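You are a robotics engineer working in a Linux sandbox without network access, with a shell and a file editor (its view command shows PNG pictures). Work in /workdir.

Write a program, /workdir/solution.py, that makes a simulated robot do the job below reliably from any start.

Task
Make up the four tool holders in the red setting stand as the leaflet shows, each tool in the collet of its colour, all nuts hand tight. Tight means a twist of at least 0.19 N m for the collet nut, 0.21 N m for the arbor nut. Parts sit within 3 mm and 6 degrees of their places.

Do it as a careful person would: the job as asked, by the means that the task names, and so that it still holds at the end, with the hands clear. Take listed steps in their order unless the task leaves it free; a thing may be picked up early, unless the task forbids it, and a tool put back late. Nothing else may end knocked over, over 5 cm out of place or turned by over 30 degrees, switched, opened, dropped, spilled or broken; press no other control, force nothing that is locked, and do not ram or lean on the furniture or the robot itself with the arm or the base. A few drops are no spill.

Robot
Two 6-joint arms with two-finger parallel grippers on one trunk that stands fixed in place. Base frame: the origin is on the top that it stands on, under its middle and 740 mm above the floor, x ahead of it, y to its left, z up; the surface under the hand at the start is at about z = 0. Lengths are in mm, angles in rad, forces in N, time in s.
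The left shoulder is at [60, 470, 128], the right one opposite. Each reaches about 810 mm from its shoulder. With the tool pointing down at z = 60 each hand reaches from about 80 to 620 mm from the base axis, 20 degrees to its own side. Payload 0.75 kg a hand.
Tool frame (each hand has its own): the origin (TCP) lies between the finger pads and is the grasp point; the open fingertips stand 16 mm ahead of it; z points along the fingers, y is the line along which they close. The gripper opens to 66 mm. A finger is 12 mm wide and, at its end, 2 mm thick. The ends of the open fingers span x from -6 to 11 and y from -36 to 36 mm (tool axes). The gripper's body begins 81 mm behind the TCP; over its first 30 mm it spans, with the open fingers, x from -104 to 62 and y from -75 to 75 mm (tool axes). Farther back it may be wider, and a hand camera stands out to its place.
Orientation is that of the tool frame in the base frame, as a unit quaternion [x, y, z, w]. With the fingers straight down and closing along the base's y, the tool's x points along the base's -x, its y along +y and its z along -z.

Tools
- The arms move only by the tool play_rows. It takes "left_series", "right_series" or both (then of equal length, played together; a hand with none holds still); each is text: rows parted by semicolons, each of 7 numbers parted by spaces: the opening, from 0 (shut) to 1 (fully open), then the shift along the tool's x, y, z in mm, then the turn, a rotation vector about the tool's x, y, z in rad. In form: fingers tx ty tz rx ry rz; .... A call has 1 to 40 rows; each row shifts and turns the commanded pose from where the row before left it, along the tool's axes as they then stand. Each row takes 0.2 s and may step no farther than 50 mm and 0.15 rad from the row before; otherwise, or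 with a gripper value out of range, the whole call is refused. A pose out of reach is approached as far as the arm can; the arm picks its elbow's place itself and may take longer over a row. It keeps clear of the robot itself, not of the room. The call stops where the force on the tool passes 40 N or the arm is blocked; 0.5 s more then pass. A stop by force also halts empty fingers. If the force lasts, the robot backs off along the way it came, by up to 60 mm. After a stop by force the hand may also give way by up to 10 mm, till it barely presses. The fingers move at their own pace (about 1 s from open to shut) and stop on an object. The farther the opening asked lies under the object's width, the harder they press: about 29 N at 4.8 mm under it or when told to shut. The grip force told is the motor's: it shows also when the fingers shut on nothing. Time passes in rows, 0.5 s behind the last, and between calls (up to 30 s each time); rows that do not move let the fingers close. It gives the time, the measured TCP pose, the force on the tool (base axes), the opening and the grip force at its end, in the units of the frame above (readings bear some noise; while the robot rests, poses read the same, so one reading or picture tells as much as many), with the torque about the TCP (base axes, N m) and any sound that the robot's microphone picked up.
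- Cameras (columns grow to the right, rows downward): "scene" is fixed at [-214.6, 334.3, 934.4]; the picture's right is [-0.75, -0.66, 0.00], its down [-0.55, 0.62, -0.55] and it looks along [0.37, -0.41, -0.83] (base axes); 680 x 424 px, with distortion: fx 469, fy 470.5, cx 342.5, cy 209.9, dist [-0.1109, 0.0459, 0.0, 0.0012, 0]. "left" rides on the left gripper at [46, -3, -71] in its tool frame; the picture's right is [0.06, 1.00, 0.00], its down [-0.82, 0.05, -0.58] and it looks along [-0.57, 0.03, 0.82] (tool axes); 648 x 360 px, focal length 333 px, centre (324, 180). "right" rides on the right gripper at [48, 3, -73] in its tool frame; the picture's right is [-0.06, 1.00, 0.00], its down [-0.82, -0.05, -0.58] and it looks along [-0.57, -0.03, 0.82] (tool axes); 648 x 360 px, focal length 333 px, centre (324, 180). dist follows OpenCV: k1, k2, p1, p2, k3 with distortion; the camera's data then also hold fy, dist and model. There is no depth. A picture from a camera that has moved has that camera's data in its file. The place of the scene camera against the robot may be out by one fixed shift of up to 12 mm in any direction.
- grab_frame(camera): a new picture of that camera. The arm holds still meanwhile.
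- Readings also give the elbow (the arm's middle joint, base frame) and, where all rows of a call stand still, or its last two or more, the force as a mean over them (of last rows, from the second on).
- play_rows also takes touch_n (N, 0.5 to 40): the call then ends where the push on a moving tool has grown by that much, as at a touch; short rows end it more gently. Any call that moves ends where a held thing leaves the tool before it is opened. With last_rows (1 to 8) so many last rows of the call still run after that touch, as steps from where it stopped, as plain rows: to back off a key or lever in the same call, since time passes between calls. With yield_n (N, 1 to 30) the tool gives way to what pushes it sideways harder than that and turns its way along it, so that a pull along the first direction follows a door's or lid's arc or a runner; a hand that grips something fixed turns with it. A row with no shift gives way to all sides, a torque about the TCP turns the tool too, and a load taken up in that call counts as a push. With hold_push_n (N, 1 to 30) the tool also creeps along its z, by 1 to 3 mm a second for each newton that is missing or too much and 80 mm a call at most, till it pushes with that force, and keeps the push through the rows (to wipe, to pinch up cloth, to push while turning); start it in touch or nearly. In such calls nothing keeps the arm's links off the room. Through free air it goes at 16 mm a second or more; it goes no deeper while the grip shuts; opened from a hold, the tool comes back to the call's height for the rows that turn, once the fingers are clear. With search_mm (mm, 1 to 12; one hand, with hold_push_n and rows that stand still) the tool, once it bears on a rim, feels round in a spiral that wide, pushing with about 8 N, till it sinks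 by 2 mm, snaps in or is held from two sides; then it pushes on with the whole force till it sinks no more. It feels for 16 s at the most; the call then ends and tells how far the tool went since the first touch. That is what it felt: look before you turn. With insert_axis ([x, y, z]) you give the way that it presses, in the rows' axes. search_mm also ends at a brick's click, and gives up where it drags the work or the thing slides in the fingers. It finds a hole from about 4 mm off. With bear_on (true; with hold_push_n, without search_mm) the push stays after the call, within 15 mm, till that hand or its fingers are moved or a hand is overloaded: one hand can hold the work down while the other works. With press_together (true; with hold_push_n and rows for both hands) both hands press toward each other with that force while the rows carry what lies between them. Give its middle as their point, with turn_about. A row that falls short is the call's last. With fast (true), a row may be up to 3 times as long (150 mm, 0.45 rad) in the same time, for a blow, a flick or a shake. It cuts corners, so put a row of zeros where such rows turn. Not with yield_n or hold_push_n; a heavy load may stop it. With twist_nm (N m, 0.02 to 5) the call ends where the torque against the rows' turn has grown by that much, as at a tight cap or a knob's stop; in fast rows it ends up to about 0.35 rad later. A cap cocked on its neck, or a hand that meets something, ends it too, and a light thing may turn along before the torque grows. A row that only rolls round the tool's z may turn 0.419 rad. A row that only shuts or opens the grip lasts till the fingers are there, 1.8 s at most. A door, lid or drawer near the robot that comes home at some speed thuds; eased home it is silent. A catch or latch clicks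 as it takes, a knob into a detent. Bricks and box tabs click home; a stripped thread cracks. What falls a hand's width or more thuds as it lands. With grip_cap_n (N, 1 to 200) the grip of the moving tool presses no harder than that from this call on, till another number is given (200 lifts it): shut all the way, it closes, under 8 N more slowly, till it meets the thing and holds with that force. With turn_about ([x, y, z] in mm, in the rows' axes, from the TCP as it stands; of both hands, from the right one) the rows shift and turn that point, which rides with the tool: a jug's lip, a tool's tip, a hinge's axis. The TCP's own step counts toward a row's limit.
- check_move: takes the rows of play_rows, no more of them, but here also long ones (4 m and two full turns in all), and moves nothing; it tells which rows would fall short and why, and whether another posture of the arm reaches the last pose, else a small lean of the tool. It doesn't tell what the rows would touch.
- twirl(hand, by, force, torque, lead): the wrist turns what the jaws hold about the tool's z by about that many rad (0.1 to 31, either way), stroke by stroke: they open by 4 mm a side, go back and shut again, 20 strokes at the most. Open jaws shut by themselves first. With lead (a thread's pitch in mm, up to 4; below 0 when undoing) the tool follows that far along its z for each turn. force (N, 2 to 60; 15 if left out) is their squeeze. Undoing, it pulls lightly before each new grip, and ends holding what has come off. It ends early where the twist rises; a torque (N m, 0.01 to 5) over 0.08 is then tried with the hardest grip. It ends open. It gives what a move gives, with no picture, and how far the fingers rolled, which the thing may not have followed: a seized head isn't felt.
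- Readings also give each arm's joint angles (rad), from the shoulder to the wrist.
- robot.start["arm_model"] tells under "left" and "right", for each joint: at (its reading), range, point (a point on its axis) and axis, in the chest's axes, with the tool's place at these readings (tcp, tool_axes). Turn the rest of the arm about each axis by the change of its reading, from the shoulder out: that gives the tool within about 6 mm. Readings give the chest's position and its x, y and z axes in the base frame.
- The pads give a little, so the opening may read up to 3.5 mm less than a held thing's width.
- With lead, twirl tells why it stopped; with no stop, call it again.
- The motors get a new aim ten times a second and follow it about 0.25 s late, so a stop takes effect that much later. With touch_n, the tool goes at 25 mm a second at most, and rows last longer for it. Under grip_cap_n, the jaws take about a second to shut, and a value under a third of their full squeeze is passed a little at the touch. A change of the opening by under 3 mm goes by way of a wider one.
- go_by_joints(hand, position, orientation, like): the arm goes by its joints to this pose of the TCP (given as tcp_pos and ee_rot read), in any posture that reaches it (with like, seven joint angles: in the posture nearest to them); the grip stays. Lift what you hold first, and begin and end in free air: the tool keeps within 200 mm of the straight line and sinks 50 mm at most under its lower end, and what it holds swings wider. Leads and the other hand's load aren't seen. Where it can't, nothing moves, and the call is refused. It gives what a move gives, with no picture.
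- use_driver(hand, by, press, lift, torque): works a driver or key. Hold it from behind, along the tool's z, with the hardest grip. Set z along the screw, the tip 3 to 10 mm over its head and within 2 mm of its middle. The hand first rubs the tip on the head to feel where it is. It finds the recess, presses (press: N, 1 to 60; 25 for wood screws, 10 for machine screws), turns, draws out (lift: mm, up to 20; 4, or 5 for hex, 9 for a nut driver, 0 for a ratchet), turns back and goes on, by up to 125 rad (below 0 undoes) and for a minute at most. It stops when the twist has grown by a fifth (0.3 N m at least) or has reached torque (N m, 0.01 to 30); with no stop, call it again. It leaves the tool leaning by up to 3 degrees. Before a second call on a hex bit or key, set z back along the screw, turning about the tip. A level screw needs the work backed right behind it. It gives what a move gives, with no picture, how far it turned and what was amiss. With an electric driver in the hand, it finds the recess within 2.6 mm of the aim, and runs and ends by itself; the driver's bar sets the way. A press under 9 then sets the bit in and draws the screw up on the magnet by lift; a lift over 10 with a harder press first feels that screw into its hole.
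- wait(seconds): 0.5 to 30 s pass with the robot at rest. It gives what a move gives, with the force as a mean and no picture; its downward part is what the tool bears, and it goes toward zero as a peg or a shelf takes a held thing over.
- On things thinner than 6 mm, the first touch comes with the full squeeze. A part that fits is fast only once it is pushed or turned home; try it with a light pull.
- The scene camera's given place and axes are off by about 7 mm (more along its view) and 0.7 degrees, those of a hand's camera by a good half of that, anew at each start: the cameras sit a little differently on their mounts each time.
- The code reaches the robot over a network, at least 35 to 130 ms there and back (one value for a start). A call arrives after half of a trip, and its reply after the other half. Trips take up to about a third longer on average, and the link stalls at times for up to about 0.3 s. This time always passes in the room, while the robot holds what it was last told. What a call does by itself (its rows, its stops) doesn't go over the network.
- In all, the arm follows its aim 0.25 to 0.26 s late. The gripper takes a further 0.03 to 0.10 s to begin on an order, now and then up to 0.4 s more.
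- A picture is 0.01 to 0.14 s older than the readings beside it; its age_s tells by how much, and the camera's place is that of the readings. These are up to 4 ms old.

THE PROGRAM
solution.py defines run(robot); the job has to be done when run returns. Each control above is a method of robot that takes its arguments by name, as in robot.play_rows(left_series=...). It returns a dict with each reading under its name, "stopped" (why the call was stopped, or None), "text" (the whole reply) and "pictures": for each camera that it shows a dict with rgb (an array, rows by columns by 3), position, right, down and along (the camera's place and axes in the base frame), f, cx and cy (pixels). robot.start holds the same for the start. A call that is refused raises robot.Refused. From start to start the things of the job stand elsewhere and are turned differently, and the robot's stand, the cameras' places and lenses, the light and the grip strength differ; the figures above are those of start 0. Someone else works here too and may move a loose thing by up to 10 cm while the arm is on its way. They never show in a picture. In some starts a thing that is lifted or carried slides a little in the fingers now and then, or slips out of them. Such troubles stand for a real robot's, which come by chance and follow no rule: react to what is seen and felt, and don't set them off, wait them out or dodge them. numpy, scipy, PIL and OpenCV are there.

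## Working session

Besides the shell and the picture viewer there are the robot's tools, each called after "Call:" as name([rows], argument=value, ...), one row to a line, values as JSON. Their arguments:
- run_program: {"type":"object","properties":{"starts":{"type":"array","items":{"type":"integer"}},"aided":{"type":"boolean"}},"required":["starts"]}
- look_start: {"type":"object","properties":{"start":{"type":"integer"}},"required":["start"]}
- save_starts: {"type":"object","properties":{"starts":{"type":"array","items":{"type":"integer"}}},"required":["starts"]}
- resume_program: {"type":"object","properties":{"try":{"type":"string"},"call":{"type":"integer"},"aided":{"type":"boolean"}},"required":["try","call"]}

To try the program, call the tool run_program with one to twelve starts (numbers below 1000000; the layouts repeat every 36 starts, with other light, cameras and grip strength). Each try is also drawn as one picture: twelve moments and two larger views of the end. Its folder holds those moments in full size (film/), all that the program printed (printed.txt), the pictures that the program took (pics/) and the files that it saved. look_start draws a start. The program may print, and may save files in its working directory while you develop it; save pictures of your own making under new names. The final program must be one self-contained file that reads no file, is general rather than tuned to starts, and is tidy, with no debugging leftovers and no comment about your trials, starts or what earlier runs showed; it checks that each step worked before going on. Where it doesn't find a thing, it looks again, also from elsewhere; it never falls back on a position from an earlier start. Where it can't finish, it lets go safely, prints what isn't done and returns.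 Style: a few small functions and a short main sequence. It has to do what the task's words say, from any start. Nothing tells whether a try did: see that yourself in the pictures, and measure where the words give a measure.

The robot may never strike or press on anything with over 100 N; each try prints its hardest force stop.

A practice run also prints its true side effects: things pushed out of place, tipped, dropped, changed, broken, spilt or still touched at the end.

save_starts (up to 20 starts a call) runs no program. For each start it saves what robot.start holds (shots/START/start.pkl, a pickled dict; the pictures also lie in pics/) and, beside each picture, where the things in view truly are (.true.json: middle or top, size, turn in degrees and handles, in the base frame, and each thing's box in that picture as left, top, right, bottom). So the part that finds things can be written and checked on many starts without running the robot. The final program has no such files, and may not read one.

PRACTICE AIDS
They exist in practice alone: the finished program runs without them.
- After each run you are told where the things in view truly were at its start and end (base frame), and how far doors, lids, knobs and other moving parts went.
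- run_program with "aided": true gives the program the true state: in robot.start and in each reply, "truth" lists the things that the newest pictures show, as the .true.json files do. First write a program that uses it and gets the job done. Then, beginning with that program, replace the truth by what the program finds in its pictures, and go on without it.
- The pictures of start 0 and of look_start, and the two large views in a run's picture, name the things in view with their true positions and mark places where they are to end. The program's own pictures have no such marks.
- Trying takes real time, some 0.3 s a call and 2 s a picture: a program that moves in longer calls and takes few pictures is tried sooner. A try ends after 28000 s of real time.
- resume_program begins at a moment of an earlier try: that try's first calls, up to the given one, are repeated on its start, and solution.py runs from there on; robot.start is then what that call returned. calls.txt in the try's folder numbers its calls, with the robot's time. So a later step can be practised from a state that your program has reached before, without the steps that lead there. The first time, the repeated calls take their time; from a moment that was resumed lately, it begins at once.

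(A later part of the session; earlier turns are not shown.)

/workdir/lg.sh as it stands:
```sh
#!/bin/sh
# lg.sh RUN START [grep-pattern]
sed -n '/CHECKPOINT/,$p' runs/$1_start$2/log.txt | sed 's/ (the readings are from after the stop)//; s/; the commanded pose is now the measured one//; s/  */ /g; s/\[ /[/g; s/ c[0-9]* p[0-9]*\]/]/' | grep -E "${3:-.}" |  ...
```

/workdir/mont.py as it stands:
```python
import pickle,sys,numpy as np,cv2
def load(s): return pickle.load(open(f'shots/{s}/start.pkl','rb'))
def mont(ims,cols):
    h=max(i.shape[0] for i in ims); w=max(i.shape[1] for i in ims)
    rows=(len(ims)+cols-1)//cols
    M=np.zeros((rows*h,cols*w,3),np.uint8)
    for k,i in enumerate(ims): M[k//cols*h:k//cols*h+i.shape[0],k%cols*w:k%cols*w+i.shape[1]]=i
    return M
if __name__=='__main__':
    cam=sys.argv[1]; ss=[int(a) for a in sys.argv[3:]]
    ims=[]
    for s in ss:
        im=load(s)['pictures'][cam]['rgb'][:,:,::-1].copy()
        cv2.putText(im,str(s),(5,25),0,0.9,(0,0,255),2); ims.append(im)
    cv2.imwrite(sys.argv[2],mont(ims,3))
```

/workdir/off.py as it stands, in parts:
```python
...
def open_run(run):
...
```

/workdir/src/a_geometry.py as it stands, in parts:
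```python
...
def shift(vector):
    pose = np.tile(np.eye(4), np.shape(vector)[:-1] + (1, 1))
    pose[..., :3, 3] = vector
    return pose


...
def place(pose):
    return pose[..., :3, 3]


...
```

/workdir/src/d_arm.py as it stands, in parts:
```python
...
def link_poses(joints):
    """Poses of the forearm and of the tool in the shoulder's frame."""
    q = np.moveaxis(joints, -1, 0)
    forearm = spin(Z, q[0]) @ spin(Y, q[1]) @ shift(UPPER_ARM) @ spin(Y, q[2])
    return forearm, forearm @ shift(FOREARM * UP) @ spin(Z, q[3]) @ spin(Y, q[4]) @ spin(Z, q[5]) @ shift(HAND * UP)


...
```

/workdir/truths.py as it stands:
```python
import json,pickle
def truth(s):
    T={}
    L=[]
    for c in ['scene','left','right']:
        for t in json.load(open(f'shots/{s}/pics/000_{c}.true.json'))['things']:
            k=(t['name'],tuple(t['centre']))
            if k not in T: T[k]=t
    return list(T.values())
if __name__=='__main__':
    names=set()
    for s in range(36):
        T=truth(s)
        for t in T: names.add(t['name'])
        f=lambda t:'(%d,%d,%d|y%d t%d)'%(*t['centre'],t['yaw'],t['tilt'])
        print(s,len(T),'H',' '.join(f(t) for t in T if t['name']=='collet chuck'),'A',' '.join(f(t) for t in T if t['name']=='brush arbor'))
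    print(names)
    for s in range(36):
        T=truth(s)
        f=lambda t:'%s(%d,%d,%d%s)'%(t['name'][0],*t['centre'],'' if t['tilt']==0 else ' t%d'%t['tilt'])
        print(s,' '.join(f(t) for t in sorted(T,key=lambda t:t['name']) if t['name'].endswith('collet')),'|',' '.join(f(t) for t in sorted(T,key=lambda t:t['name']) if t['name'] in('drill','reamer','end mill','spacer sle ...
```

```bash
cd /workdir && ./lg.sh 021 0 . 420 | grep -v "renew\|go_by_joints" | tail -n +150 | grep -E "CALL|TROUBLE|felt|nut tool|SEAT|Trace|File|over|put at|TRUE collet nut" | cut -c1-420 | tail -32; for s in 1 11; do echo == $s;  ./lg.sh 021 $s "CALL twirl|TROUBLE|nut tool|SEAT|DONE|felt" 250; done
```

```text
[1014.3] TRUE collet nut [295.0, 71.0, 238.0] yaw -88.0 tilt 1 [227.0, 249.0]
[1016.0] over miss 0.9 [0.57 0.93 85.37]
[1037.9] CALL play_rows {'hold_push_n': 6, 'search_mm': 4, 'insert_axis': [-0.006107293268662153, 0.0002844724503964836, 0.9999813098475169]} stopped None | the left tool went since the first touch: [0.2, 0.1, -0.5] F[1.1, -1.7, 9.1] T[0.12, 0.15, -0.1] gap 42.2
[1037.9] felt in, short -1.5 [0.31 -0.97 -1.51]
[1037.9] put at [0.98 -0.88 -1.43]
[1037.9] TRUE collet nut [295.0, 72.0, 148.0] yaw -88.0 tilt 0 [137.0, 159.0]
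[1099.8] CALL twirl {'hand': 'left', 'by': 12.5, 'force': 15, 'torque': 0.3, 'lead': 1.5} stopped None | fingers rolled: 8.186 strokes: 8 F[0.5, -0.9, 0.9] T[-0.02, 0.03, 0.09] gap 64.0
[1099.8] nut tool at [1. -2.21 -3.2 ]
[1099.8] TRUE collet nut [295.0, 72.0, 146.0] yaw 169.0 tilt 0 [135.0, 157.0]
[1175.8] CALL twirl {'hand': 'left', 'by': 12.5, 'force': 15, 'torque': 0.3, 'lead': 1.5} stopped None | fingers rolled: 7.522 strokes: 5 F[-1.7, 2.3, -0.3] T[-0.02, 0.08, 0.04] gap 66.1
[1175.8] nut tool at [3.16 -2.87 8.94]
[1175.8] TRUE collet nut [295.0, 72.0, 145.0] yaw 98.0 tilt 0 [134.0, 156.0]
[1175.8] TROUBLE the left hand was stopped
[1175.8] Traceback (most recent call last):
 File "solution.py", line 1982, in fit
 File "solution.py", line 1961, in move_on
 File "solution.py", line 1836, in deliver
 File "solution.py", line 1867, in screw_on
 File "solution.py", line 906, in settle
 File "solution.py", line 899, in glide
Traceback (most recent call last):
 File "solution.py", line 2083, in run
 File "solution.py", line 2102, in run
 File "solution.py", line 2003, in assemble
 File "solution.py", line 1988, in fit
 recover(cell, arm)
 File "solution.py", line 1928, in recover
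 File "solution.py", line 703, in play
 File "solution.py", line 2031, in call
 r=f(**kw); _CALLS[0]+=1; _T[0]=r.get('t',_T[0])
== 1
[239.3] TROUBLE the fingers missed the arbor
[257.9] TROUBLE the fingers do not get around the arbor
[274.5] TROUBLE the fingers do not get around the arbor
[330.8] SEAT arbor [0.74 0.64 -1.53] tilt 0.3
[330.8] DONE arbor 3
[398.3] SEAT chuck [0.61 -0.07 -1.15] tilt 1.4
[398.3] DONE chuck 2
[468.1] SEAT chuck [0.11 0.41 -1.03] tilt 1.5
[468.1] DONE chuck 1
[552.9] SEAT chuck [-0.6 -0.71 -2.36] tilt 0.6
[552.9] DONE chuck 0
[584.7] SEAT yellow collet [0.27 0.56 0.36] tilt 0.2
[584.7] DONE yellow collet 0
[616.6] SEAT blue collet [-0.22 -0.26 0.84] tilt 0.3
[616.6] DONE blue collet 1
[647.3] SEAT green collet [-0.26 0.04 0.86] tilt 0.2
[647.3] DONE green collet 2
[685.3] felt in, short 30.4 [2.95 11.5 30.37]
[702.1] felt in, short 28.8 [2.9 15.03 28.76]
[719.0] felt in, short 26.5 [2.27 18.2 26.54]
[746.2] felt in, short -9.7 [3.2 6.36 -9.68]
[753.1] SEAT drill [-0.57 0.33 0.08] tilt 0.2
[753.1] DONE drill 0
[786.4] felt in, short -1.6 [0.46 -1.58 -1.6 ]
[793.3] SEAT reamer [0.01 0.29 1.36] tilt 0.4
[793.3] DONE reamer 1
[839.5] felt in, short -3.3 [0.59 3. -3.29]
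[846.2] SEAT end mill [-0.33 0.43 -1.29] tilt 0.3
[846.2] DONE end mill 2
[934.8] felt in, short -1.6 [-1.07 -0.74 -1.61]
[997.2] CALL twirl {'hand': 'left', 'by': 12.5, 'force': 15, 'torque': 0.3, 'lead': 1.5} stopped None | fingers rolled: 6.999 strokes: 8 F[0.3, -0.2, 0.8] T[-0.02, 0.05, 0.05] gap 62.5
[997.2] nut tool at [-2.59 3.59 -2.82]
[1080.6] CALL twirl {'hand': 'left', 'by': 12.5, 'force': 15, 'torque': 0.3, 'lead': 1.5} stopped None | fingers rolled: 12.497 strokes: 6 F[-0.4, 0.7, 0.6] T[0.02, 0.02, 0.04] gap 66.2
[1080.6] nut tool at [-2.05 2.74 -23.13]
[1080.6] TROUBLE the left hand was stopped
== 11
[295.8] SEAT arbor [-0.88 -0.96 6.64] tilt 2.9
[346.6] SEAT arbor [0.09 0.88 -1.05] tilt 1.1
[346.6] DONE arbor 3
[417.5] SEAT chuck [-0.63 -0.59 -0.38] tilt 1.3
[417.5] DONE chuck 2
[465.4] TROUBLE the left arm was stopped on its way
[492.7] SEAT chuck [-0.93 0.85 -0.24] tilt 1.0
[492.7] DONE chuck 1
[511.2] TROUBLE the fingers do not get around the chuck
[581.6] SEAT chuck [-0.29 -1.42 1.98] tilt 1.6
[581.6] DONE chuck 0
[613.0] SEAT yellow collet [-1. 0.57 2.36] tilt 0.8
[613.0] DONE yellow collet 0
[655.0] SEAT blue collet [0.16 -0.05 1.2 ] tilt 0.7
[655.0] DONE blue collet 1
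[683.5] SEAT green collet [-0.75 0.5 1.45] tilt 0.3
[683.5] DONE green collet 2
[714.8] felt in, short -1.4 [-0.81 1.66 -1.37]
[720.9] SEAT drill [-1.04 0.4 -1.87] tilt 0.8
[720.9] DONE drill 0
[753.1] felt in, short -2.1 [0.69 1.88 -2.1 ]
[762.1] SEAT reamer [-0.28 0.11 1.34] tilt 0.5
[762.1] DONE reamer 1
[789.4] felt in, short -0.0 [1.61 2.43 -0.01]
[795.6] SEAT end mill [-0.87 0.16 2.89] tilt 0.7
[795.6] DONE end mill 2
[879.4] felt in, short -0.1 [1. -1.07 -0.14]
[950.3] CALL twirl {'hand': 'left', 'by': 12.5, 'force': 15, 'torque': 0.3, 'lead': 1.5} stopped None | fingers rolled: 7.575 strokes: 5 F[1.5, -2.6, 1.8] T[0.02, -0.01, 0.04] gap 65.5
[950.3] nut tool at [-0.09 -1.25 2.74]
[1028.1] CALL twirl {'hand': 'left', 'by': 12.5, 'force': 15, 'torque': 0.3, 'lead': 1.5} stopped None | fingers rolled: 12.497 strokes: 6 F[1.6, -0.2, 1.6] T[-0.05, 0.06, 0.06] gap 66.0
[1028.1] nut tool at [3. -3.61 -6.78]
[1090.1] CALL twirl {'hand': 'left', 'by': 12.5, 'force': 15, 'torque': 0.3, 'lead': 1.5} stopped the twist at the wrist rose to the torque asked for | fingers rolled: 5.044 strokes: 4 F[0.3, 0.9, -1.3] T[0.02, 0.04, 0.0] gap 65.5
[1090.1] nut tool at [0.78 -1.77 -13.16]
[1108.6] CALL twirl {'hand': 'left', 'by': 12.5, 'force': 15, 'torque': 0.3, 'lead': 1.5} stopped the twist at the wrist rose to the torque asked for | fingers rolled: 0.419 strokes: 2 F[0.5, -0.5, 0.0] T[0.07, 0.06, -0.05] gap 62.6
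[1108.6] nut tool at [1.12 4.9 -0.9 ]
[1114.5] SEAT collet nut [0.49 -0.95 1.07] tilt 1.0
[1114.5] DONE collet nut 0
[1160.6] felt in, short -1.8 [0.1 0.65 -1.84]
[1233.0] CALL twirl {'hand': 'right', 'by': 12.5, 'force': 15, 'torque': 0.3, 'lead': 1.5} stopped None | fingers rolled: 3.054 strokes: 5 F[1.7, 3.7, 0.3] T[-0.07, -0.02, 0.0] gap 66.2
[1233.0] nut tool at [-1.43 2.7 -6.03]
[1233.0] TROUBLE the right hand was stopped
```

```bash
cd /workdir && echo == 3; grep -E "found|follow" runs/021_start3/log.txt | grep -E "arbor |follow" | head -14 | cut -c1-150; echo == 8;  ./lg.sh 021 8 . 330 | grep -v "renew\|go_by_joints" | head -36; echo == 1;  ./lg.sh 021 1 . 230 | grep -v "renew\|go_by_joints" | head -48
```

```text
== 3
[ 154.7 c163 p38] found arbor nut 0.49 [ 242.82 -299.86   30.66] [-0. -0.  1.]
[ 154.7 c163 p38] found arbor 0.36 [305.7  605.71  22.02] [-0.57  0.82 -0.03]
[ 154.7 c163 p38] follow up reamer 0.14 [ 596.79 -167.49   47.02]
[ 190.3 c174 p40] follow up reamer 0.00 [ 448.85 -127.88   54.93]
[ 208.5 c197 p45] follow up arbor 0.17 [432.69 544.21  22.94]
[ 225.5 c213 p49] follow up arbor 0.15 [419.69 451.86  22.56]
[ 230.3 c221 p51] follow up arbor 0.07 [357.52 484.09  22.7 ]
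[ 245.5 c237 p55] follow up arbor 0.26 [501.12 459.73  23.01]
[ 271.2 c265 p62] follow up arbor 0.09 [462.23 464.24  22.51]
[ 302.6 c301 p71] follow up arbor 0.42 [197.34 237.57  21.92]
[ 381.2 c380 p90] follow up arbor 0.18 [ 100.69 -567.78   22.51]
[ 391.2 c388 p92] TROUBLE the arbor is not to be found
[ 405.9 c403 p94] follow up arbor 0.16 [420.16 452.1   22.83]
[ 411.9 c411 p96] follow up arbor 0.08 [372.04 477.22  22.54]
== 8
[165.6] CHECKPOINT survey call 149
[198.5] look arbor pic [34] match 0.57 [-0.56 1.72 -0.32] at [234.41 370.65 22.08] [0.07 1. -0.02]
[198.5] TRUE brush arbor [233.0, 379.0, 22.0] yaw -95.0 tilt 90 [0.0, 43.0]
[198.5] PLAN arbor cost 10.5 take 4.4 from [234.85 377.28 21.97] to [299.46 -28.58 99. ] [0. 0. 1.]
[203.4] look arbor pic [35] match 0.57 [0.61 0.05 -0.16] at [234.97 370.71 21.75] [0.07 1. 0.01]
[203.4] look arbor pic [34, 35] match 0.54 [0.17 0.18 -0.21] at [234.57 370.83 21.75] [0.07 1. 0. ]
[205.6] TROUBLE the left hand was stopped
[213.7] look arbor pic [36] match 0.54 [-0.35 0.04 0.28] at [234.26 370.87 22.18] [0.06 1. -0.02]
[213.7] TRUE brush arbor [233.0, 379.0, 22.0] yaw -95.0 tilt 90 [0.0, 43.0]
[213.7] PLAN arbor cost 12.6 take 5.0 from [234.68 377.5 22.03] to [299.46 -28.58 99. ] [0. 0. 1.]
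[218.2] look arbor pic [37] match 0.59 [0.64 0.17 -0.25] at [234.79 371.05 21.8 ] [0.08 1. -0. ]
[218.2] look arbor pic [36, 37] match 0.56 [0.54 0.45 -0.17] at [234.73 371.32 21.86] [0.07 1. 0. ]
[227.4] gripped arbor left h 10 tilt -70 gap 43.9
[229.3] load arbor pic 38 share 0.50 gap 43.9 [-0.18 0.71 -0.53 0.26 -0.43 -1.13]
[229.3] believed [241.32 385.21 74.88] tilt 88.3
[229.3] TRUE brush arbor [239.0, 387.0, 74.0] yaw 44.0 tilt 90 [52.0, 97.0]
[243.6] load arbor pic 39 share 0.27 gap 42.2 [-0.02 28.31 -0.03 -0.29 -0.02 0.77]
[243.6] believed [298.11 -32.07 183.62] tilt 29.2
[243.6] TRUE brush arbor [288.0, -27.0, 180.0] yaw -59.0 tilt 35 [102.0, 258.0]
[246.8] load arbor pic 40 share 0.40 gap 42.2 [-0.29 15.77 -0.18 0.79 -0.3 0.1 ]
[246.8] believed [302.61 -31.46 183.92] tilt 16.8
[246.8] TRUE brush arbor [289.0, -28.0, 184.0] yaw -34.0 tilt 6 [105.0, 263.0]
[248.7] load arbor pic 41 share 0.34 gap 42.2 [-0.05 0.13 -0.02 0.23 -0.1 -0.01]
[248.7] believed [301.4 -30.48 182.42] tilt 1.0
[248.7] TRUE brush arbor [289.0, -27.0, 185.0] yaw -34.0 tilt 10 [105.0, 265.0]
[248.7] target share 0.00 [0. 0. 0.]
[252.0] over miss 1.4 [-0.59 -0.99 59.55]
[254.8] load arbor pic 42 share 0.58 gap 42.4 [0.13 -6.26 0.07 -0.34 0.09 0.72]
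[254.8] believed [303.96 -29.94 156.78] tilt 4.6
[254.8] TRUE brush arbor [292.0, -26.0, 159.0] yaw -33.0 tilt 15 [78.0, 241.0]
[277.0] load arbor pic 43 share 0.22 gap 42.0 [0.04 -11.42 0.03 -0.06 0.06 -0.67]
[277.0] believed [301.5 -29.75 175.31] tilt 11.2
[277.0] TRUE brush arbor [296.0, -22.0, 178.0] yaw -94.0 tilt 64 [123.0, 233.0]
[278.7] load arbor pic 44 share 0.28 gap 42.0 [0.04 11.57 0.03 -0.19 0.03 0.25]
[278.7] believed [301.32 -32.1 176.97] tilt 11.8
[278.7] TRUE brush arbor [294.0, -24.0, 179.0] yaw -83.0 tilt 52 [113.0, 244.0]
== 1
[154.1] CHECKPOINT survey call 140
[188.2] look arbor pic [32] match 0.50 [-1.8 -0.36 1.85] at [70.89 214.74 21.75] [0.97 -0.25 0.01]
[188.2] TRUE brush arbor [77.0, 214.0, 22.0] yaw 165.0 tilt 90 [0.0, 43.0]
[188.2] PLAN arbor cost 14.6 take 3.1 from [77.34 213.1 21.82] to [297.03 56.93 99. ] [0. 0. 1.]
[192.5] look arbor pic [33] match 0.48 [0.28 -0.31 -0.04] at [71.19 214.45 21.79] [0.97 -0.25 -0. ]
[192.5] look arbor pic [32, 33] match 0.46 [-0.1 -0.41 -0.04] at [70.8 214.33 21.75] [0.97 -0.25 0. ]
[197.2] gripped arbor left h 10 tilt 90 gap 42.7
[199.2] load arbor pic 34 share 0.55 gap 42.7 [0. 1.06 -0.03 0.53 0.18 0.23]
[199.2] believed [77.18 214.54 76.92] tilt 90.6
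[199.2] TRUE brush arbor [77.0, 216.0, 77.0] yaw -68.0 tilt 90 [55.0, 99.0]
[209.6] load arbor pic 35 share 0.57 gap 42.7 [0. 0.01 0.03 0.12 -0. 0.02]
[209.6] believed [295.09 57.31 183.79] tilt 0.4
[209.6] TRUE brush arbor [294.0, 58.0, 183.0] yaw -128.0 tilt 1 [106.0, 261.0]
[209.6] target share 0.00 [0. 0. 0.]
[211.1] over miss 1.2 [-0.96 -0.31 58.25]
[213.7] load arbor pic 36 share 0.55 gap 42.7 [0. -0.02 0. 0.01 0.01 -0.01]
[213.7] believed [297.43 57.71 141.53] tilt 0.6
[213.7] TRUE brush arbor [295.0, 58.0, 142.0] yaw -128.0 tilt 1 [64.0, 219.0]
[216.9] put at [-0.9 -0.42 0.97]
[216.9] TRUE brush arbor [295.0, 57.0, 106.0] yaw -128.0 tilt 1 [29.0, 184.0]
[229.3] look arbor pic [37] match 0.55 [0.4 0.15 -0.45] at [297.42 57.02 90.55] [0. 0.01 1. ]
[229.3] TRUE brush arbor [295.0, 57.0, 99.0] yaw -129.0 tilt 0 [22.0, 176.0]
[229.3] PLAN arbor cost 4.3 take 3.5 from [297.43 57.08 97.2 ] to [298.18 -198.07 99. ] [0. 0. 1.]
[233.2] look arbor pic [38] match 0.49 [0.09 0.22 -1.54] at [297.51 57.27 89. ] [0. 0. 1.]
[233.2] look arbor pic [37, 38] match 0.57 [0.06 0.08 0.1 ] at [297.48 57.15 90.64] [0. 0. 1.]
[239.3] gripped arbor right h 39 tilt 24 gap 45.0
[239.3] TROUBLE the fingers missed the arbor
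[246.2] look arbor pic [39] match 0.56 [1.81 -0.66 1.34] at [299.26 56.48 91.98] [0. 0. 1.]
[246.2] TRUE brush arbor [296.0, 57.0, 99.0] yaw -132.0 tilt 0 [22.0, 176.0]
[246.2] PLAN arbor cost 4.4 take 3.5 from [299.29 56.5 98.63] to [298.18 -198.07 99. ] [0. 0. 1.]
[249.1] look arbor pic [40] match 0.50 [-1.36 0.51 -2.24] at [297.91 56.98 89.74] [0. 0.01 1. ]
[249.1] look arbor pic [39, 40] match 0.47 [-0.57 -0.57 1.8 ] at [298.88 56.05 93.79] [-0.02 -0.02 1. ]
[257.9] TROUBLE the fingers do not get around the arbor
[264.7] look arbor pic [41] match 0.51 [0.87 0.59 -1.07] at [299.65 56.57 92.71] [-0.01 -0.01 1. ]
[264.7] TRUE brush arbor [296.0, 57.0, 99.0] yaw -132.0 tilt 0 [22.0, 176.0]
[264.7] PLAN arbor cost 4.3 take 3.5 from [299.6 56.52 99.36] to [298.18 -198.07 99. ] [0. 0. 1.]
[267.8] look arbor pic [42] match 0.48 [-0.91 0.41 -2.64] at [298.68 56.88 90.07] [0. 0.01 1. ]
[267.8] look arbor pic [41, 42] match 0.46 [-0.38 -0.36 1.01] at [299.35 56.27 93.72] [-0.02 -0.02 1. ]
[274.5] TROUBLE the fingers do not get around the arbor
[282.2] look arbor pic [43] match 0.53 [0.06 0.98 -2.08] at [299.29 57.15 91.64] [-0. -0. 1.]
[282.2] TRUE brush arbor [296.0, 57.0, 99.0] yaw -132.0 tilt 0 [22.0, 176.0]
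[282.2] PLAN arbor cost 4.4 take 3.5 from [299.28 57.13 98.29] to [298.18 -198.07 99. ] [0. 0. 1.]
[285.6] look arbor pic [44] match 0.49 [-0.05 0.58 -3.18] at [299.22 57.76 88.46] [0. -0.01 1. ]
[285.6] look arbor pic [43, 44] match 0.57 [-0.37 -0.39 -0.06] at [298.85 56.67 91.58] [0.01 0.01 1. ]
[291.3] gripped arbor right h 39 tilt 24 gap 35.4
[293.9] load arbor pic 45 share 0.70 gap 35.4 [-0.64 -0.03 0.27 -0.08 -0.41 -0.44]
[293.9] believed [299.15 59.47 182.61] tilt 0.9
[293.9] TRUE brush arbor [297.0, 60.0, 184.0] yaw -132.0 tilt 1 [106.0, 261.0]
```

```bash
cd /workdir && echo == 9;  ./lg.sh 021 9 . 300 | grep -v "renew\|go_by_joints" | head -110 | cut -c1-250; cat show.py
```

```text
== 9
[149.6] CHECKPOINT survey call 149
[149.6] follow up reamer 0.18 [485.65 -192.98 46.94]
[185.9] found reamer 0.77 [401.81 -147.13 58.22] [0. 0. 1.]
[197.7] look arbor pic [37] match 0.00 [-0.68 0.43 0.73] at [260.31 397.88 22.22] [-0.37 -0.93 -0.02]
[200.5] look arbor pic [38] match 0.36 [-0.32 0.47 0.56] at [260.5 397.98 21.96] [-0.34 -0.94 -0.01]
[200.5] TRUE brush arbor [504.0, 511.0, 22.0] yaw 76.0 tilt 90 [0.0, 43.0]
[200.5] PLAN arbor cost 6.6 take 3.7 from [258.21 391.74 21.89] to [289.85 3.17 99. ] [0. 0. 1.]
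[207.8] look arbor pic [39] match 0.45 [-0.54 -0.76 -0.06] at [260. 397.22 21.87] [-0.35 -0.94 -0.01]
[207.8] look arbor pic [38, 39] match 0.38 [-0.36 -0.01 -0.07] at [260.21 397.95 21.86] [-0.35 -0.94 -0.01]
[213.0] gripped arbor left h 10 tilt -70 gap 45.1
[214.9] load arbor pic 40 share 0.29 gap 45.1 [-0.02 24.35 -0.04 0.1 -0.04 0.92]
[214.9] believed [259.64 390.21 79.19] tilt 65.5
[214.9] TRUE brush arbor [504.0, 511.0, 22.0] yaw 76.0 tilt 90 [0.0, 43.0]
[221.1] load arbor pic 41 share 0.29 gap 45.1 [0.01 -5.92 0.02 -0.38 0.02 -0.66]
[221.1] believed [292.29 2.99 178.5 ] tilt 5.7
[221.1] TRUE brush arbor [504.0, 511.0, 22.0] yaw 76.0 tilt 90 [0.0, 43.0]
[222.7] load arbor pic 42 share 0.28 gap 45.1 [0.08 -0.17 0.1 0.12 0.13 -0.54]
[222.7] believed [292.7 5.85 179.76] tilt 0.5
[222.7] TRUE brush arbor [504.0, 511.0, 22.0] yaw 76.0 tilt 90 [0.0, 43.0]
[222.7] target share 0.00 [0. 0. 0.]
[225.0] over miss 1.4 [-0.59 0.24 57.72]
[227.5] load arbor pic 43 share 0.32 gap 45.1 [0.07 -29.56 0.16 1.47 -0.01 1.67]
[227.5] believed [277.73 -0.79 153.56] tilt 29.1
[227.5] TRUE brush arbor [504.0, 511.0, 22.0] yaw 76.0 tilt 90 [0.0, 43.0]
[231.7] CALL play_rows {} stopped stopped in row 5 (left hand): the arm was blocked (hand on something outside) | F[7.1, -7.2, 3.1] T[0.26, -0.39, -0.42] gap 44.6
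[231.7] TROUBLE the left hand was stopped
[243.8] load arbor pic 44 share 0.24 gap 44.8 [0.01 0.3 0.07 -0.28 0.09 0.12]
[243.8] believed [119.75 138.47 68.01] tilt 90.1
[243.8] TRUE brush arbor [504.0, 511.0, 22.0] yaw 76.0 tilt 90 [0.0, 43.0]
[247.2] over miss 4.3 [-3.23 -2.84 1.71]
[248.1] put at [-1.45 -2.07 -1.06]
[248.1] TRUE brush arbor [504.0, 511.0, 22.0] yaw 76.0 tilt 90 [0.0, 43.0]
[254.2] look arbor pic [45] match 0.18 [-0.83 0.65 0.13] at [119.46 134.02 21.7 ] [-0.04 1. 0.06]
[256.8] look arbor pic [46] match 0.09 [-1.59 -0.38 -0.03] at [118.34 132.98 21.74] [0.01 1. 0.03]
[259.6] look arbor pic [47] match 0.12 [0.94 0.82 0.26] at [120.73 134.18 22.29] [0.03 1. -0.01]
[259.6] TRUE brush arbor [504.0, 511.0, 22.0] yaw 76.0 tilt 90 [0.0, 43.0]
[259.6] follow up arbor 0.27 [117.52 155.26 21.62]
[268.6] found arbor 0.39 [117.13 151.54 21.6 ] [-0.07 1. -0.01]
[268.6] TROUBLE the arbor was not where it had been
[275.7] look arbor pic [50] match 0.46 [0.71 -0.66 1.08] at [118.22 144.24 22.66] [-0.06 1. 0. ]
[275.7] TRUE brush arbor [504.0, 511.0, 22.0] yaw 76.0 tilt 90 [0.0, 43.0]
[275.7] PLAN arbor cost 4.8 take 3.1 from [117.84 150.88 22.68] to [289.85 3.17 99. ] [0. 0. 1.]
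[281.1] look arbor pic [51] match 0.42 [0.91 0.55 0.86] at [119.25 144.8 23.49] [-0.08 1. 0.01]
[281.1] look arbor pic [50, 51] match 0.45 [0.88 0.03 0.79] at [119.09 144.27 23.45] [-0.06 1. 0. ]
[288.2] gripped arbor left h 10 tilt -40 gap 45.4
[290.0] load arbor pic 52 share 0.58 gap 45.4 [0.02 3.38 0.01 0.92 -0.03 0.49]
[290.0] believed [116.68 150.41 79.58] tilt 87.3
[290.0] TRUE brush arbor [504.0, 511.0, 22.0] yaw 76.0 tilt 90 [0.0, 43.0]
[306.3] load arbor pic 53 share 0.51 gap 45.4 [0.03 0.54 0.02 0.14 -0. -0.11]
[306.3] believed [290.71 2.14 180.59] tilt 0.8
[306.3] TRUE brush arbor [504.0, 511.0, 22.0] yaw 76.0 tilt 90 [0.0, 43.0]
[306.3] target share 0.00 [0. 0. 0.]
[308.8] over miss 1.5 [0.27 -0.46 60.05]
[310.2] load arbor pic 54 share 0.40 gap 45.4 [-0.06 1.06 -0.05 -0.38 -0.06 0.49]
[310.2] believed [290.99 3.2 145.86] tilt 0.9
[310.2] TRUE brush arbor [504.0, 511.0, 22.0] yaw 76.0 tilt 90 [0.0, 43.0]
[315.1] put at [-0.24 -0.06 1.32]
[315.1] TRUE brush arbor [504.0, 511.0, 22.0] yaw 76.0 tilt 90 [0.0, 43.0]
[326.9] look arbor pic [55] match 0.26 [0.65 -1.37 2.22] at [290.44 1.76 93.22] [0.01 0.01 1. ]
[326.9] look arbor pic [55] match 0.26 [0.65 -1.37 2.22] at [290.44 1.76 93.22] [0.01 0.01 1. ]
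[332.0] TROUBLE the fingers do not get around the arbor
[344.9] look arbor pic [56] match 0.23 [-1.49 0.48 -1.15] at [288.93 2.14 92.07] [0.01 0.02 1. ]
[344.9] look arbor pic [56] match 0.23 [-1.49 0.48 -1.15] at [288.93 2.14 92.07] [0.01 0.02 1. ]
[350.3] gripped arbor right h 39 tilt 0 gap 31.1
[357.3] CALL play_rows {'twist_nm': 0.25, 'hold_push_n': 4} stopped None | F[-0.9, -2.4, 1.4] T[0.16, -0.1, 0.11] gap 31.0
[357.3] keyed z -0.08315274471482326 turn 3.491
[362.8] look arbor pic [57] match 0.22 [0.14 -0.94 10.79] at [288.95 1.19 94.79] [0.03 0.02 1. ]
[366.5] look arbor pic [58] match 0.22 [0.29 0.17 8.46] at [289.24 2.3 92.46] [0.01 0.02 1. ]
[373.7] look arbor pic [59] match 0.33 [0.26 -1.67 7.11] at [289.31 0.39 91.12] [-0.01 0.03 1. ]
[373.7] TRUE brush arbor [504.0, 511.0, 22.0] yaw 76.0 tilt 90 [0.0, 43.0]
[373.7] SEAT arbor [-0.54 -2.78 7.12] tilt 2.0
[375.3] look arbor pic [60] match 0.33 [0.07 -0.32 -0.15] at [289.4 0.12 90.96] [-0.01 0.03 1. ]
[375.3] TRUE brush arbor [504.0, 511.0, 22.0] yaw 76.0 tilt 90 [0.0, 43.0]
[375.3] PLAN arbor cost 0.0 take 0.0 from [289.33 0.3 97.61] to [289.85 3.17 99. ] [0. 0. 1.]
[382.6] look arbor pic [61] match 0.27 [1.21 0.86 1.92] at [290.55 0.96 92.88] [-0. 0.03 1. ]
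[382.6] look arbor pic [60, 61] match 0.31 [1.38 0.59 0.59] at [290.84 0.75 91.55] [-0.02 0.02 1. ]
[389.7] gripped arbor left h 39 tilt 0 gap 31.3
[392.3] load arbor pic 62 share 0.27 gap 31.3 [-0.02 -26.72 0. -1.71 0.13 -0.16]
[392.3] believed [295.99 -14.64 190.93] tilt 29.1
[392.3] TRUE brush arbor [504.0, 511.0, 22.0] yaw 76.0 tilt 90 [0.0, 43.0]
[397.6] load arbor pic 63 share 0.24 gap 31.3 [-0.03 -0.41 -0.01 0.14 0.13 0.15]
[397.6] believed [289.97 1.29 182.08] tilt 0.7
[397.6] TRUE brush arbor [504.0, 511.0, 22.0] yaw 76.0 tilt 90 [0.0, 43.0]
[397.6] target share 0.00 [0. 0. 0.]
[399.9] over miss 1.0 [-0.58 -0.52 58.27]
[401.3] load arbor pic 64 share 0.29 gap 31.3 [0.02 -2.78 0.01 0.42 0.1 -0.13]
[401.3] believed [287.96 2.77 145.46] tilt 2.7
[401.3] TRUE brush arbor [504.0, 511.0, 22.0] yaw 76.0 tilt 90 [0.0, 43.0]
[407.1] put at [1.71 1.44 -1.29]
[407.1] TRUE brush arbor [504.0, 511.0, 22.0] yaw 76.0 tilt 90 [0.0, 43.0]
[418.4] look arbor pic [65] match 0.00 [0.17 0.08 0.09] at [290.01 3.28 91.09] [0. -0. 1.]
[420.7] look arbor pic [66] match 0.00 [-0.16 -0.03 -0.34] at [289.69 3.14 90.66] [0. 0. 1.]
[424.7] look arbor pic [67] match 0.00 [0.02 -0.15 -0.51] at [289.87 3.04 90.49] [0. -0. 1.]
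[430.2] look arbor pic [68] match 0.00 [0.29 -0. 1.21] at [290.14 3.14 92.21] [0. 0. 1.]
[430.2] TRUE brush arbor [504.0, 511.0, 22.0] yaw 76.0 tilt 90 [0.0, 43.0]
[430.2] follow up arbor 0.08 [342.49 164.33 22.13]
[440.2] follow up arbor 0.01 [407.43 104.85 22.67]
[448.4] follow up arbor 0.01 [320.5 -263.87 46.68]
[472.2] follow up arbor 0.30 [392.3 75.63 22.49]
[531.4] follow up arbor 0.09 [292.05 252.34 101.05]
[544.1] follow up arbor 0.05 [277.98 131.73 22.83]
[636.6] follow up arbor 0.60 [495.59 511. 20.8 ]
[645.8] found arbor 0.57 [495.7 512.45 19.91] [-0.24 -0.97 -0. ]
[645.8] TROUBLE the arbor was not where it had been
[653.1] look arbor pic [112] match 0.63 [0.05 1.24 2.11] at [497.24 520.17 22.16] [-0.22 -0.97 -0.02]
[653.1] TRUE brush arbor [504.0, 511.0, 22.0] yaw 76.0 tilt 90 [0.0, 43.0]
[653.1] PLAN arbor cost 8.1 take 4.0 from [495.75 513.69 22.02] to [289.85 3.17 99. ] [0. 0. 1.]
[658.8] look arbor pic [113] match 0.64 [1.11 -0.33 -0.21] at [498.43 519.82 21.84] [-0.23 -0.97 -0. ]
[658.8] look arbor pic [112, 113] match 0.57 [0.62 -0.89 -0.25] at [497.91 519.26 21.78] [-0.23 -0.97 -0. ]
[663.2] gripped arbor left h 10 tilt 90 gap 43.4
import sys,glob,cv2
from mont import mont
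d=glob.glob('runs/%s'%sys.argv[1])[0]; idx=[]
for a in sys.argv[2:]:
    idx+=list(range(int(a.split('-')[0]),int(a.split('-')[1])+1)) if '-' in a else [int(a)]
ims=[]
for i in idx:
    im=cv2.imread(d+'/v/%03d.png'%i); cv2.putText(im,str(i),(5,25),0,0.8,(0,0,255),2); ims.append(im)
cv2.imwrite('tmp/a.png',mont(ims,3 if len(ims)>4 else min(2,len(ims))))
```

```bash
cd /workdir && python show.py 021_start8 37 38 39 40 42 43 && grep -A60 "^\[ 227" runs/021_start8/held.txt | cut -c1-190 | head -30
```

```text
(no output)
```

View /workdir/tmp/a.png

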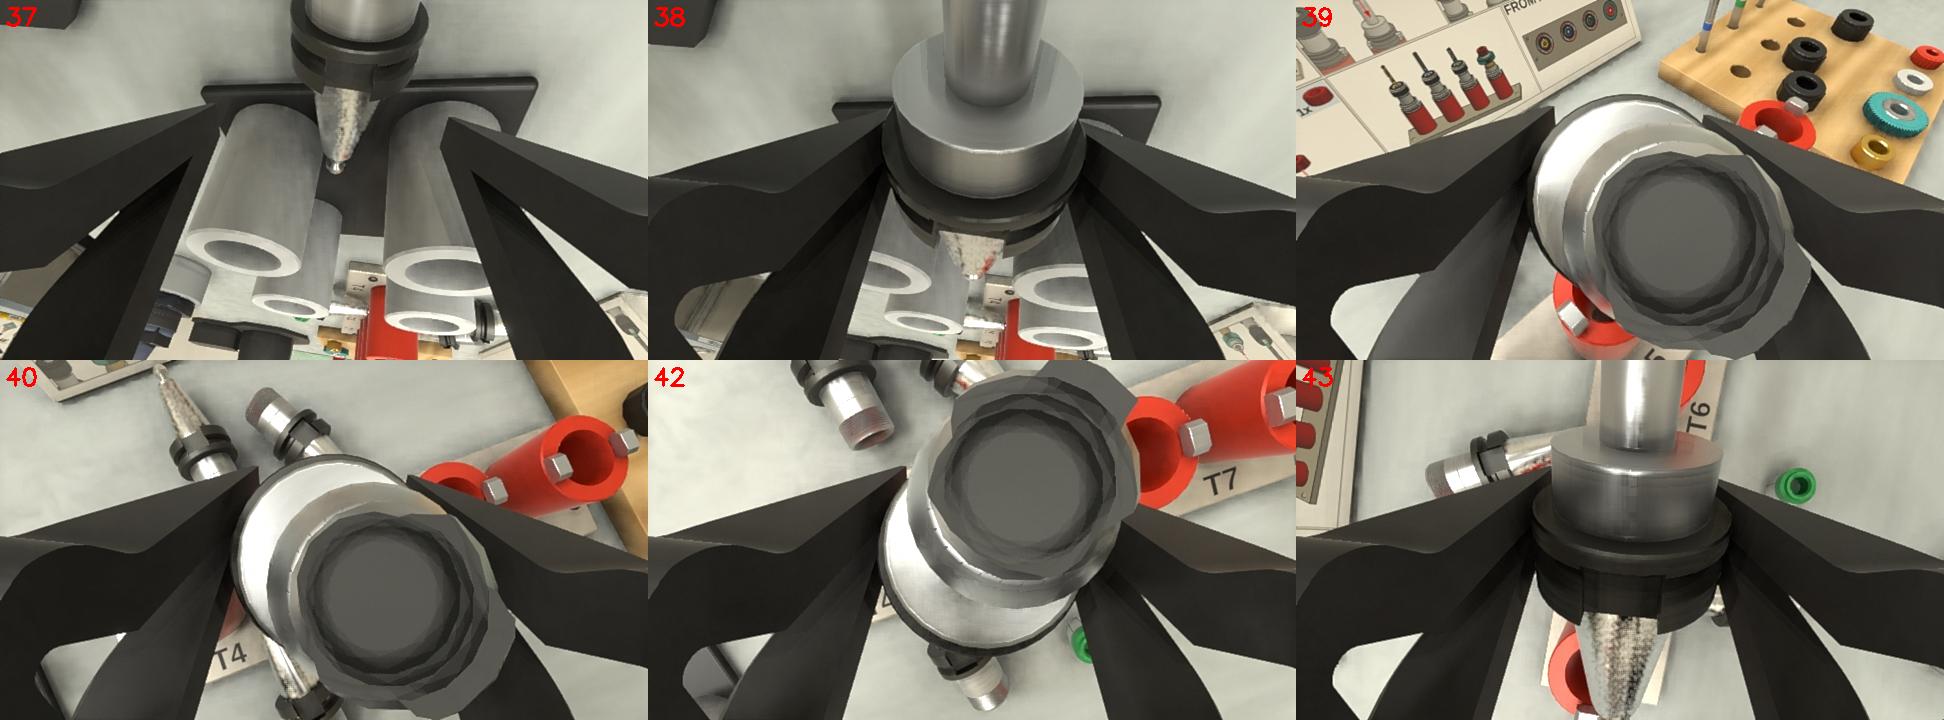

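```bash
cd /workdir && head -40 runs/021_start8/held.txt | cut -c1-170; python - <<'E'
from off import *
M=pickle.load(open('runs/021_start8/mov.pkl','rb'))
cell,views=open_run('021_start8') if False else (None,None)
k=[i for i,m in enumerate(M) if m[7] is not None]
err=pickle.load(open('runs/021_start8/cal.pkl','rb'))[0][0]
p=pickle.load(open('runs/021_start8/v/038.pkl','rb'))
ih=p['held'][1]
m=M[k[1]]
for q in m[2][::4]:
    T=shift(p['shoulder']+err[12:])@link_poses(q+err[:6])[1]; P=T@ih
    print(q.round(2),place(T).round(),'axis',P[:3,2].round(2),'y_z %.2f'%T[2,1],'stud',(place(P)-70*P[:3,2]).round())
E
```

```text
[ 229.3 c191] play_rows arbor [241.6 384.6  73.9] 89.1 true ([239.0, 387.0, 74.0], 90) gap 43.9 F [0.5, 0.4, -8.4]
[ 238.4 c195] play_rows arbor [237.9 209.7 683.6] 57.9 true ([234.0, 212.0, 683.0], 60) gap 43.6 F [1.3, -0.6, -5.7]
[ 243.6 c196] play_rows arbor [297.6 -31.6 184.1] 0.8 true ([288.0, -27.0, 180.0], 34) gap 42.2 F [0.5, -1.8, -3.5]
[ 246.8 c200] play_rows arbor [301.7 -31.4 183.3] 0.9 true ([289.0, -28.0, 184.0], 6) gap 42.2 F [-0.7, 5.8, -6.4]
[ 248.7 c204] play_rows arbor [301.2 -30.5 182.3] 0.8 true ([289.0, -27.0, 185.0], 10) gap 42.2 F [-1.4, 7.0, -6.7]
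[ 250.2 c207] play_rows arbor [300.4 -29.4 166.3] 0.4 true ([287.0, -26.0, 169.0], 10) gap 42.2 F [-0.3, -0.6, -2.8]
[ 251.1 c209] play_rows arbor [299.2 -27.  161.6] 0.5 true ([286.0, -23.0, 164.0], 11) gap 42.2 F [-0.1, -1.4, -3.2]
[ 252.0 c211] play_rows arbor [298.9 -29.6 165.2] 0.1 true ([286.0, -26.0, 167.0], 11) gap 42.2 F [-0.5, 1.7, -6.4]
[ 253.5 c213] play_rows arbor [305.8 -31.8 157.3] 2.3 true ([293.0, -28.0, 159.0], 16) gap 42.2 F [2.7, -5.1, 7.9]
[ 254.8 c215] play_rows arbor [304.  -29.9 157.7] 1.8 true ([292.0, -26.0, 159.0], 15) gap 42.4 F [4.9, -5.2, 11.2]
[ 257.2 c218] play_rows arbor [290.3 -26.3 104.1] 1.5 true ([279.0, -23.0, 108.0], 55) gap 42.0 F [-1.6, 2.2, 14.5]
[ 258.3 c220] play_rows arbor [292.7 -31.3 101.8] 0.3 true ([281.0, -28.0, 106.0], 64) gap 42.0 F [-4.7, 3.3, 12.2]
[ 261.0 c222] play_rows arbor [297.3 -27.  152.5] 2.6 true ([286.0, -24.0, 157.0], 66) gap 42.0 F [-0.1, -0.7, -7.5]
[ 269.8 c225] play_rows arbor [296.1 -30.9 193.3] 54.0 true ([294.0, -29.0, 202.0], 118) gap 42.0 F [2.1, -7.1, -4.0]
[ 277.0 c226] play_rows arbor [301.7 -30.4 175. ] 0.3 true ([296.0, -22.0, 178.0], 64) gap 42.0 F [1.6, -3.2, -4.0]
[ 278.7 c230] play_rows arbor [301.3 -31.9 177.1] 0.3 true ([295.0, -24.0, 179.0], 52) gap 42.0 F [2.6, -5.0, -4.7]
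[ 280.7 c234] play_rows arbor [301.7 -31.7 183.7] 1.2 true ([296.0, -24.0, 187.0], 63) gap 42.0 F [-2.5, 4.6, -7.0]
[ 282.4 c238] play_rows arbor [300.5 -29.7 182.5] 1.1 true ([294.0, -23.0, 187.0], 74) gap 42.0 F [-3.0, 5.8, -6.8]
[ 284.0 c241] play_rows arbor [302.2 -31.4 157.8] 0.8 true ([295.0, -23.0, 160.0], 60) gap 42.0 F [3.0, -6.0, -5.7]
[ 284.9 c243] play_rows arbor [298.3 -29.2 166.9] 0.4 true ([291.0, -21.0, 169.0], 59) gap 42.0 F [3.1, -5.0, -5.0]
[ 285.8 c245] play_rows arbor [297.4 -28.7 164.2] 0.2 true ([291.0, -20.0, 166.0], 59) gap 42.0 F [1.0, -3.8, -4.4]
[ 286.7 c247] play_rows arbor [300.7 -27.4 165.5] 0.1 true ([294.0, -19.0, 167.0], 59) gap 42.0 F [-1.2, 3.5, -6.0]
[ 288.2 c249] play_rows arbor [300.  -28.6 152. ] 0.5 true ([293.0, -20.0, 154.0], 59) gap 42.0 F [-0.2, -0.1, -2.9]
[ 289.3 c251] play_rows arbor [301.  -28.9 145.9] 0.6 true ([294.0, -21.0, 148.0], 59) gap 42.0 F [0.7, 0.8, -3.1]
[ 290.2 c253] play_rows arbor [300.8 -27.9 142.9] 0.3 true ([294.0, -20.0, 146.0], 59) gap 42.0 F [-2.2, 5.0, -5.3]
[ 291.1 c255] play_rows arbor [299.1 -29.5 144.7] 0.3 true ([292.0, -21.0, 147.0], 59) gap 42.0 F [-0.6, 1.3, -7.4]
[ 293.1 c258] play_rows arbor [298.7 -29.2 109.9] 0.2 true ([291.0, -20.0, 115.0], 70) gap 42.0 F [-0.2, -0.8, -1.6]
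[ 294.0 c260] play_rows arbor [300.  -28.8 105.6] 0.4 true ([291.0, -20.0, 112.0], 73) gap 42.0 F [-1.3, -0.2, -1.1]
[ 295.0 c261] play_rows arbor [300.6 -29.2 106. ] 0.7 true ([293.0, -22.0, 108.0], 85) gap 60.9 F [-0.3, 0.2, 0.4]
[-0.14 -0.37  2.44 -0.27  1.21  1.61] [243. 385. 100.] axis [0.05 1.   0.01] y_z -0.12 stud [238. 308.  98.]
[-0.14 -0.42  2.2  -0.26  1.27  1.59] [300. 379. 180.] axis [0.05 1.   0.  ] y_z 0.11 stud [296. 302. 179.]
[-0.14 -0.45  1.96 -0.26  1.27  1.59] [346. 374. 271.] axis [ 0.05  1.   -0.01] y_z 0.37 stud [342. 297. 271.]
[-0.14 -0.47  1.72 -0.26  1.27  1.59] [366. 372. 371.] axis [ 0.06  1.   -0.03] y_z 0.60 stud [362. 294. 372.]
[-0.16 -0.49  1.5  -0.24  1.26  1.58] [361. 372. 467.] axis [ 0.06  1.   -0.02] y_z 0.78 stud [357. 295. 468.]
[-0.4  -0.49  1.5   0.15  1.11  1.53] [376. 364. 484.] axis [0.02 0.98 0.21] y_z 0.87 stud [376. 288. 467.]
[-0.61 -0.49  1.5   0.5   0.96  1.48] [380. 342. 520.] axis [-0.03  0.92  0.38] y_z 0.90 stud [383. 271. 490.]
[-0.81 -0.49  1.5   0.83  0.83  1.44] [368. 309. 565.] axis [-0.08  0.87  0.49] y_z 0.87 stud [375. 242. 528.]
[-0.99 -0.49  1.5   1.14  0.71  1.4 ] [337. 270. 611.] axis [-0.14  0.83  0.54] y_z 0.76 stud [349. 206. 569.]
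[-1.18 -0.49  1.5   1.43  0.59  1.36] [288. 230. 652.] axis [-0.19  0.8   0.56] y_z 0.59 stud [304. 168. 609.]
[-1.33 -0.48  1.51  1.68  0.49  1.32] [237. 189. 671.] axis [-0.23  0.78  0.58] y_z 0.40 stud [255. 128. 627.]
[-1.33 -0.35  1.56  1.68  0.49  1.32] [258. 117. 602.] axis [-0.19  0.67  0.72] y_z 0.34 stud [273.  65. 547.]
[-1.33 -0.23  1.62  1.68  0.49  1.32] [275.  57. 521.] axis [-0.15  0.53  0.83] y_z 0.27 stud [287.  15. 457.]
[-1.33 -0.1   1.68  1.68  0.49  1.32] [288.  12. 430.] axis [-0.11  0.37  0.92] y_z 0.19 stud [297. -18. 359.]
[-1.33  0.03  1.74  1.68  0.49  1.32] [296. -17. 333.] axis [-0.06  0.19  0.98] y_z 0.10 stud [301. -33. 257.]
[-1.33  0.17  1.81  1.68  0.49  1.32] [299. -29. 231.] axis [-0.    0.01  1.  ] y_z 0.00 stud [300. -30. 154.]
```

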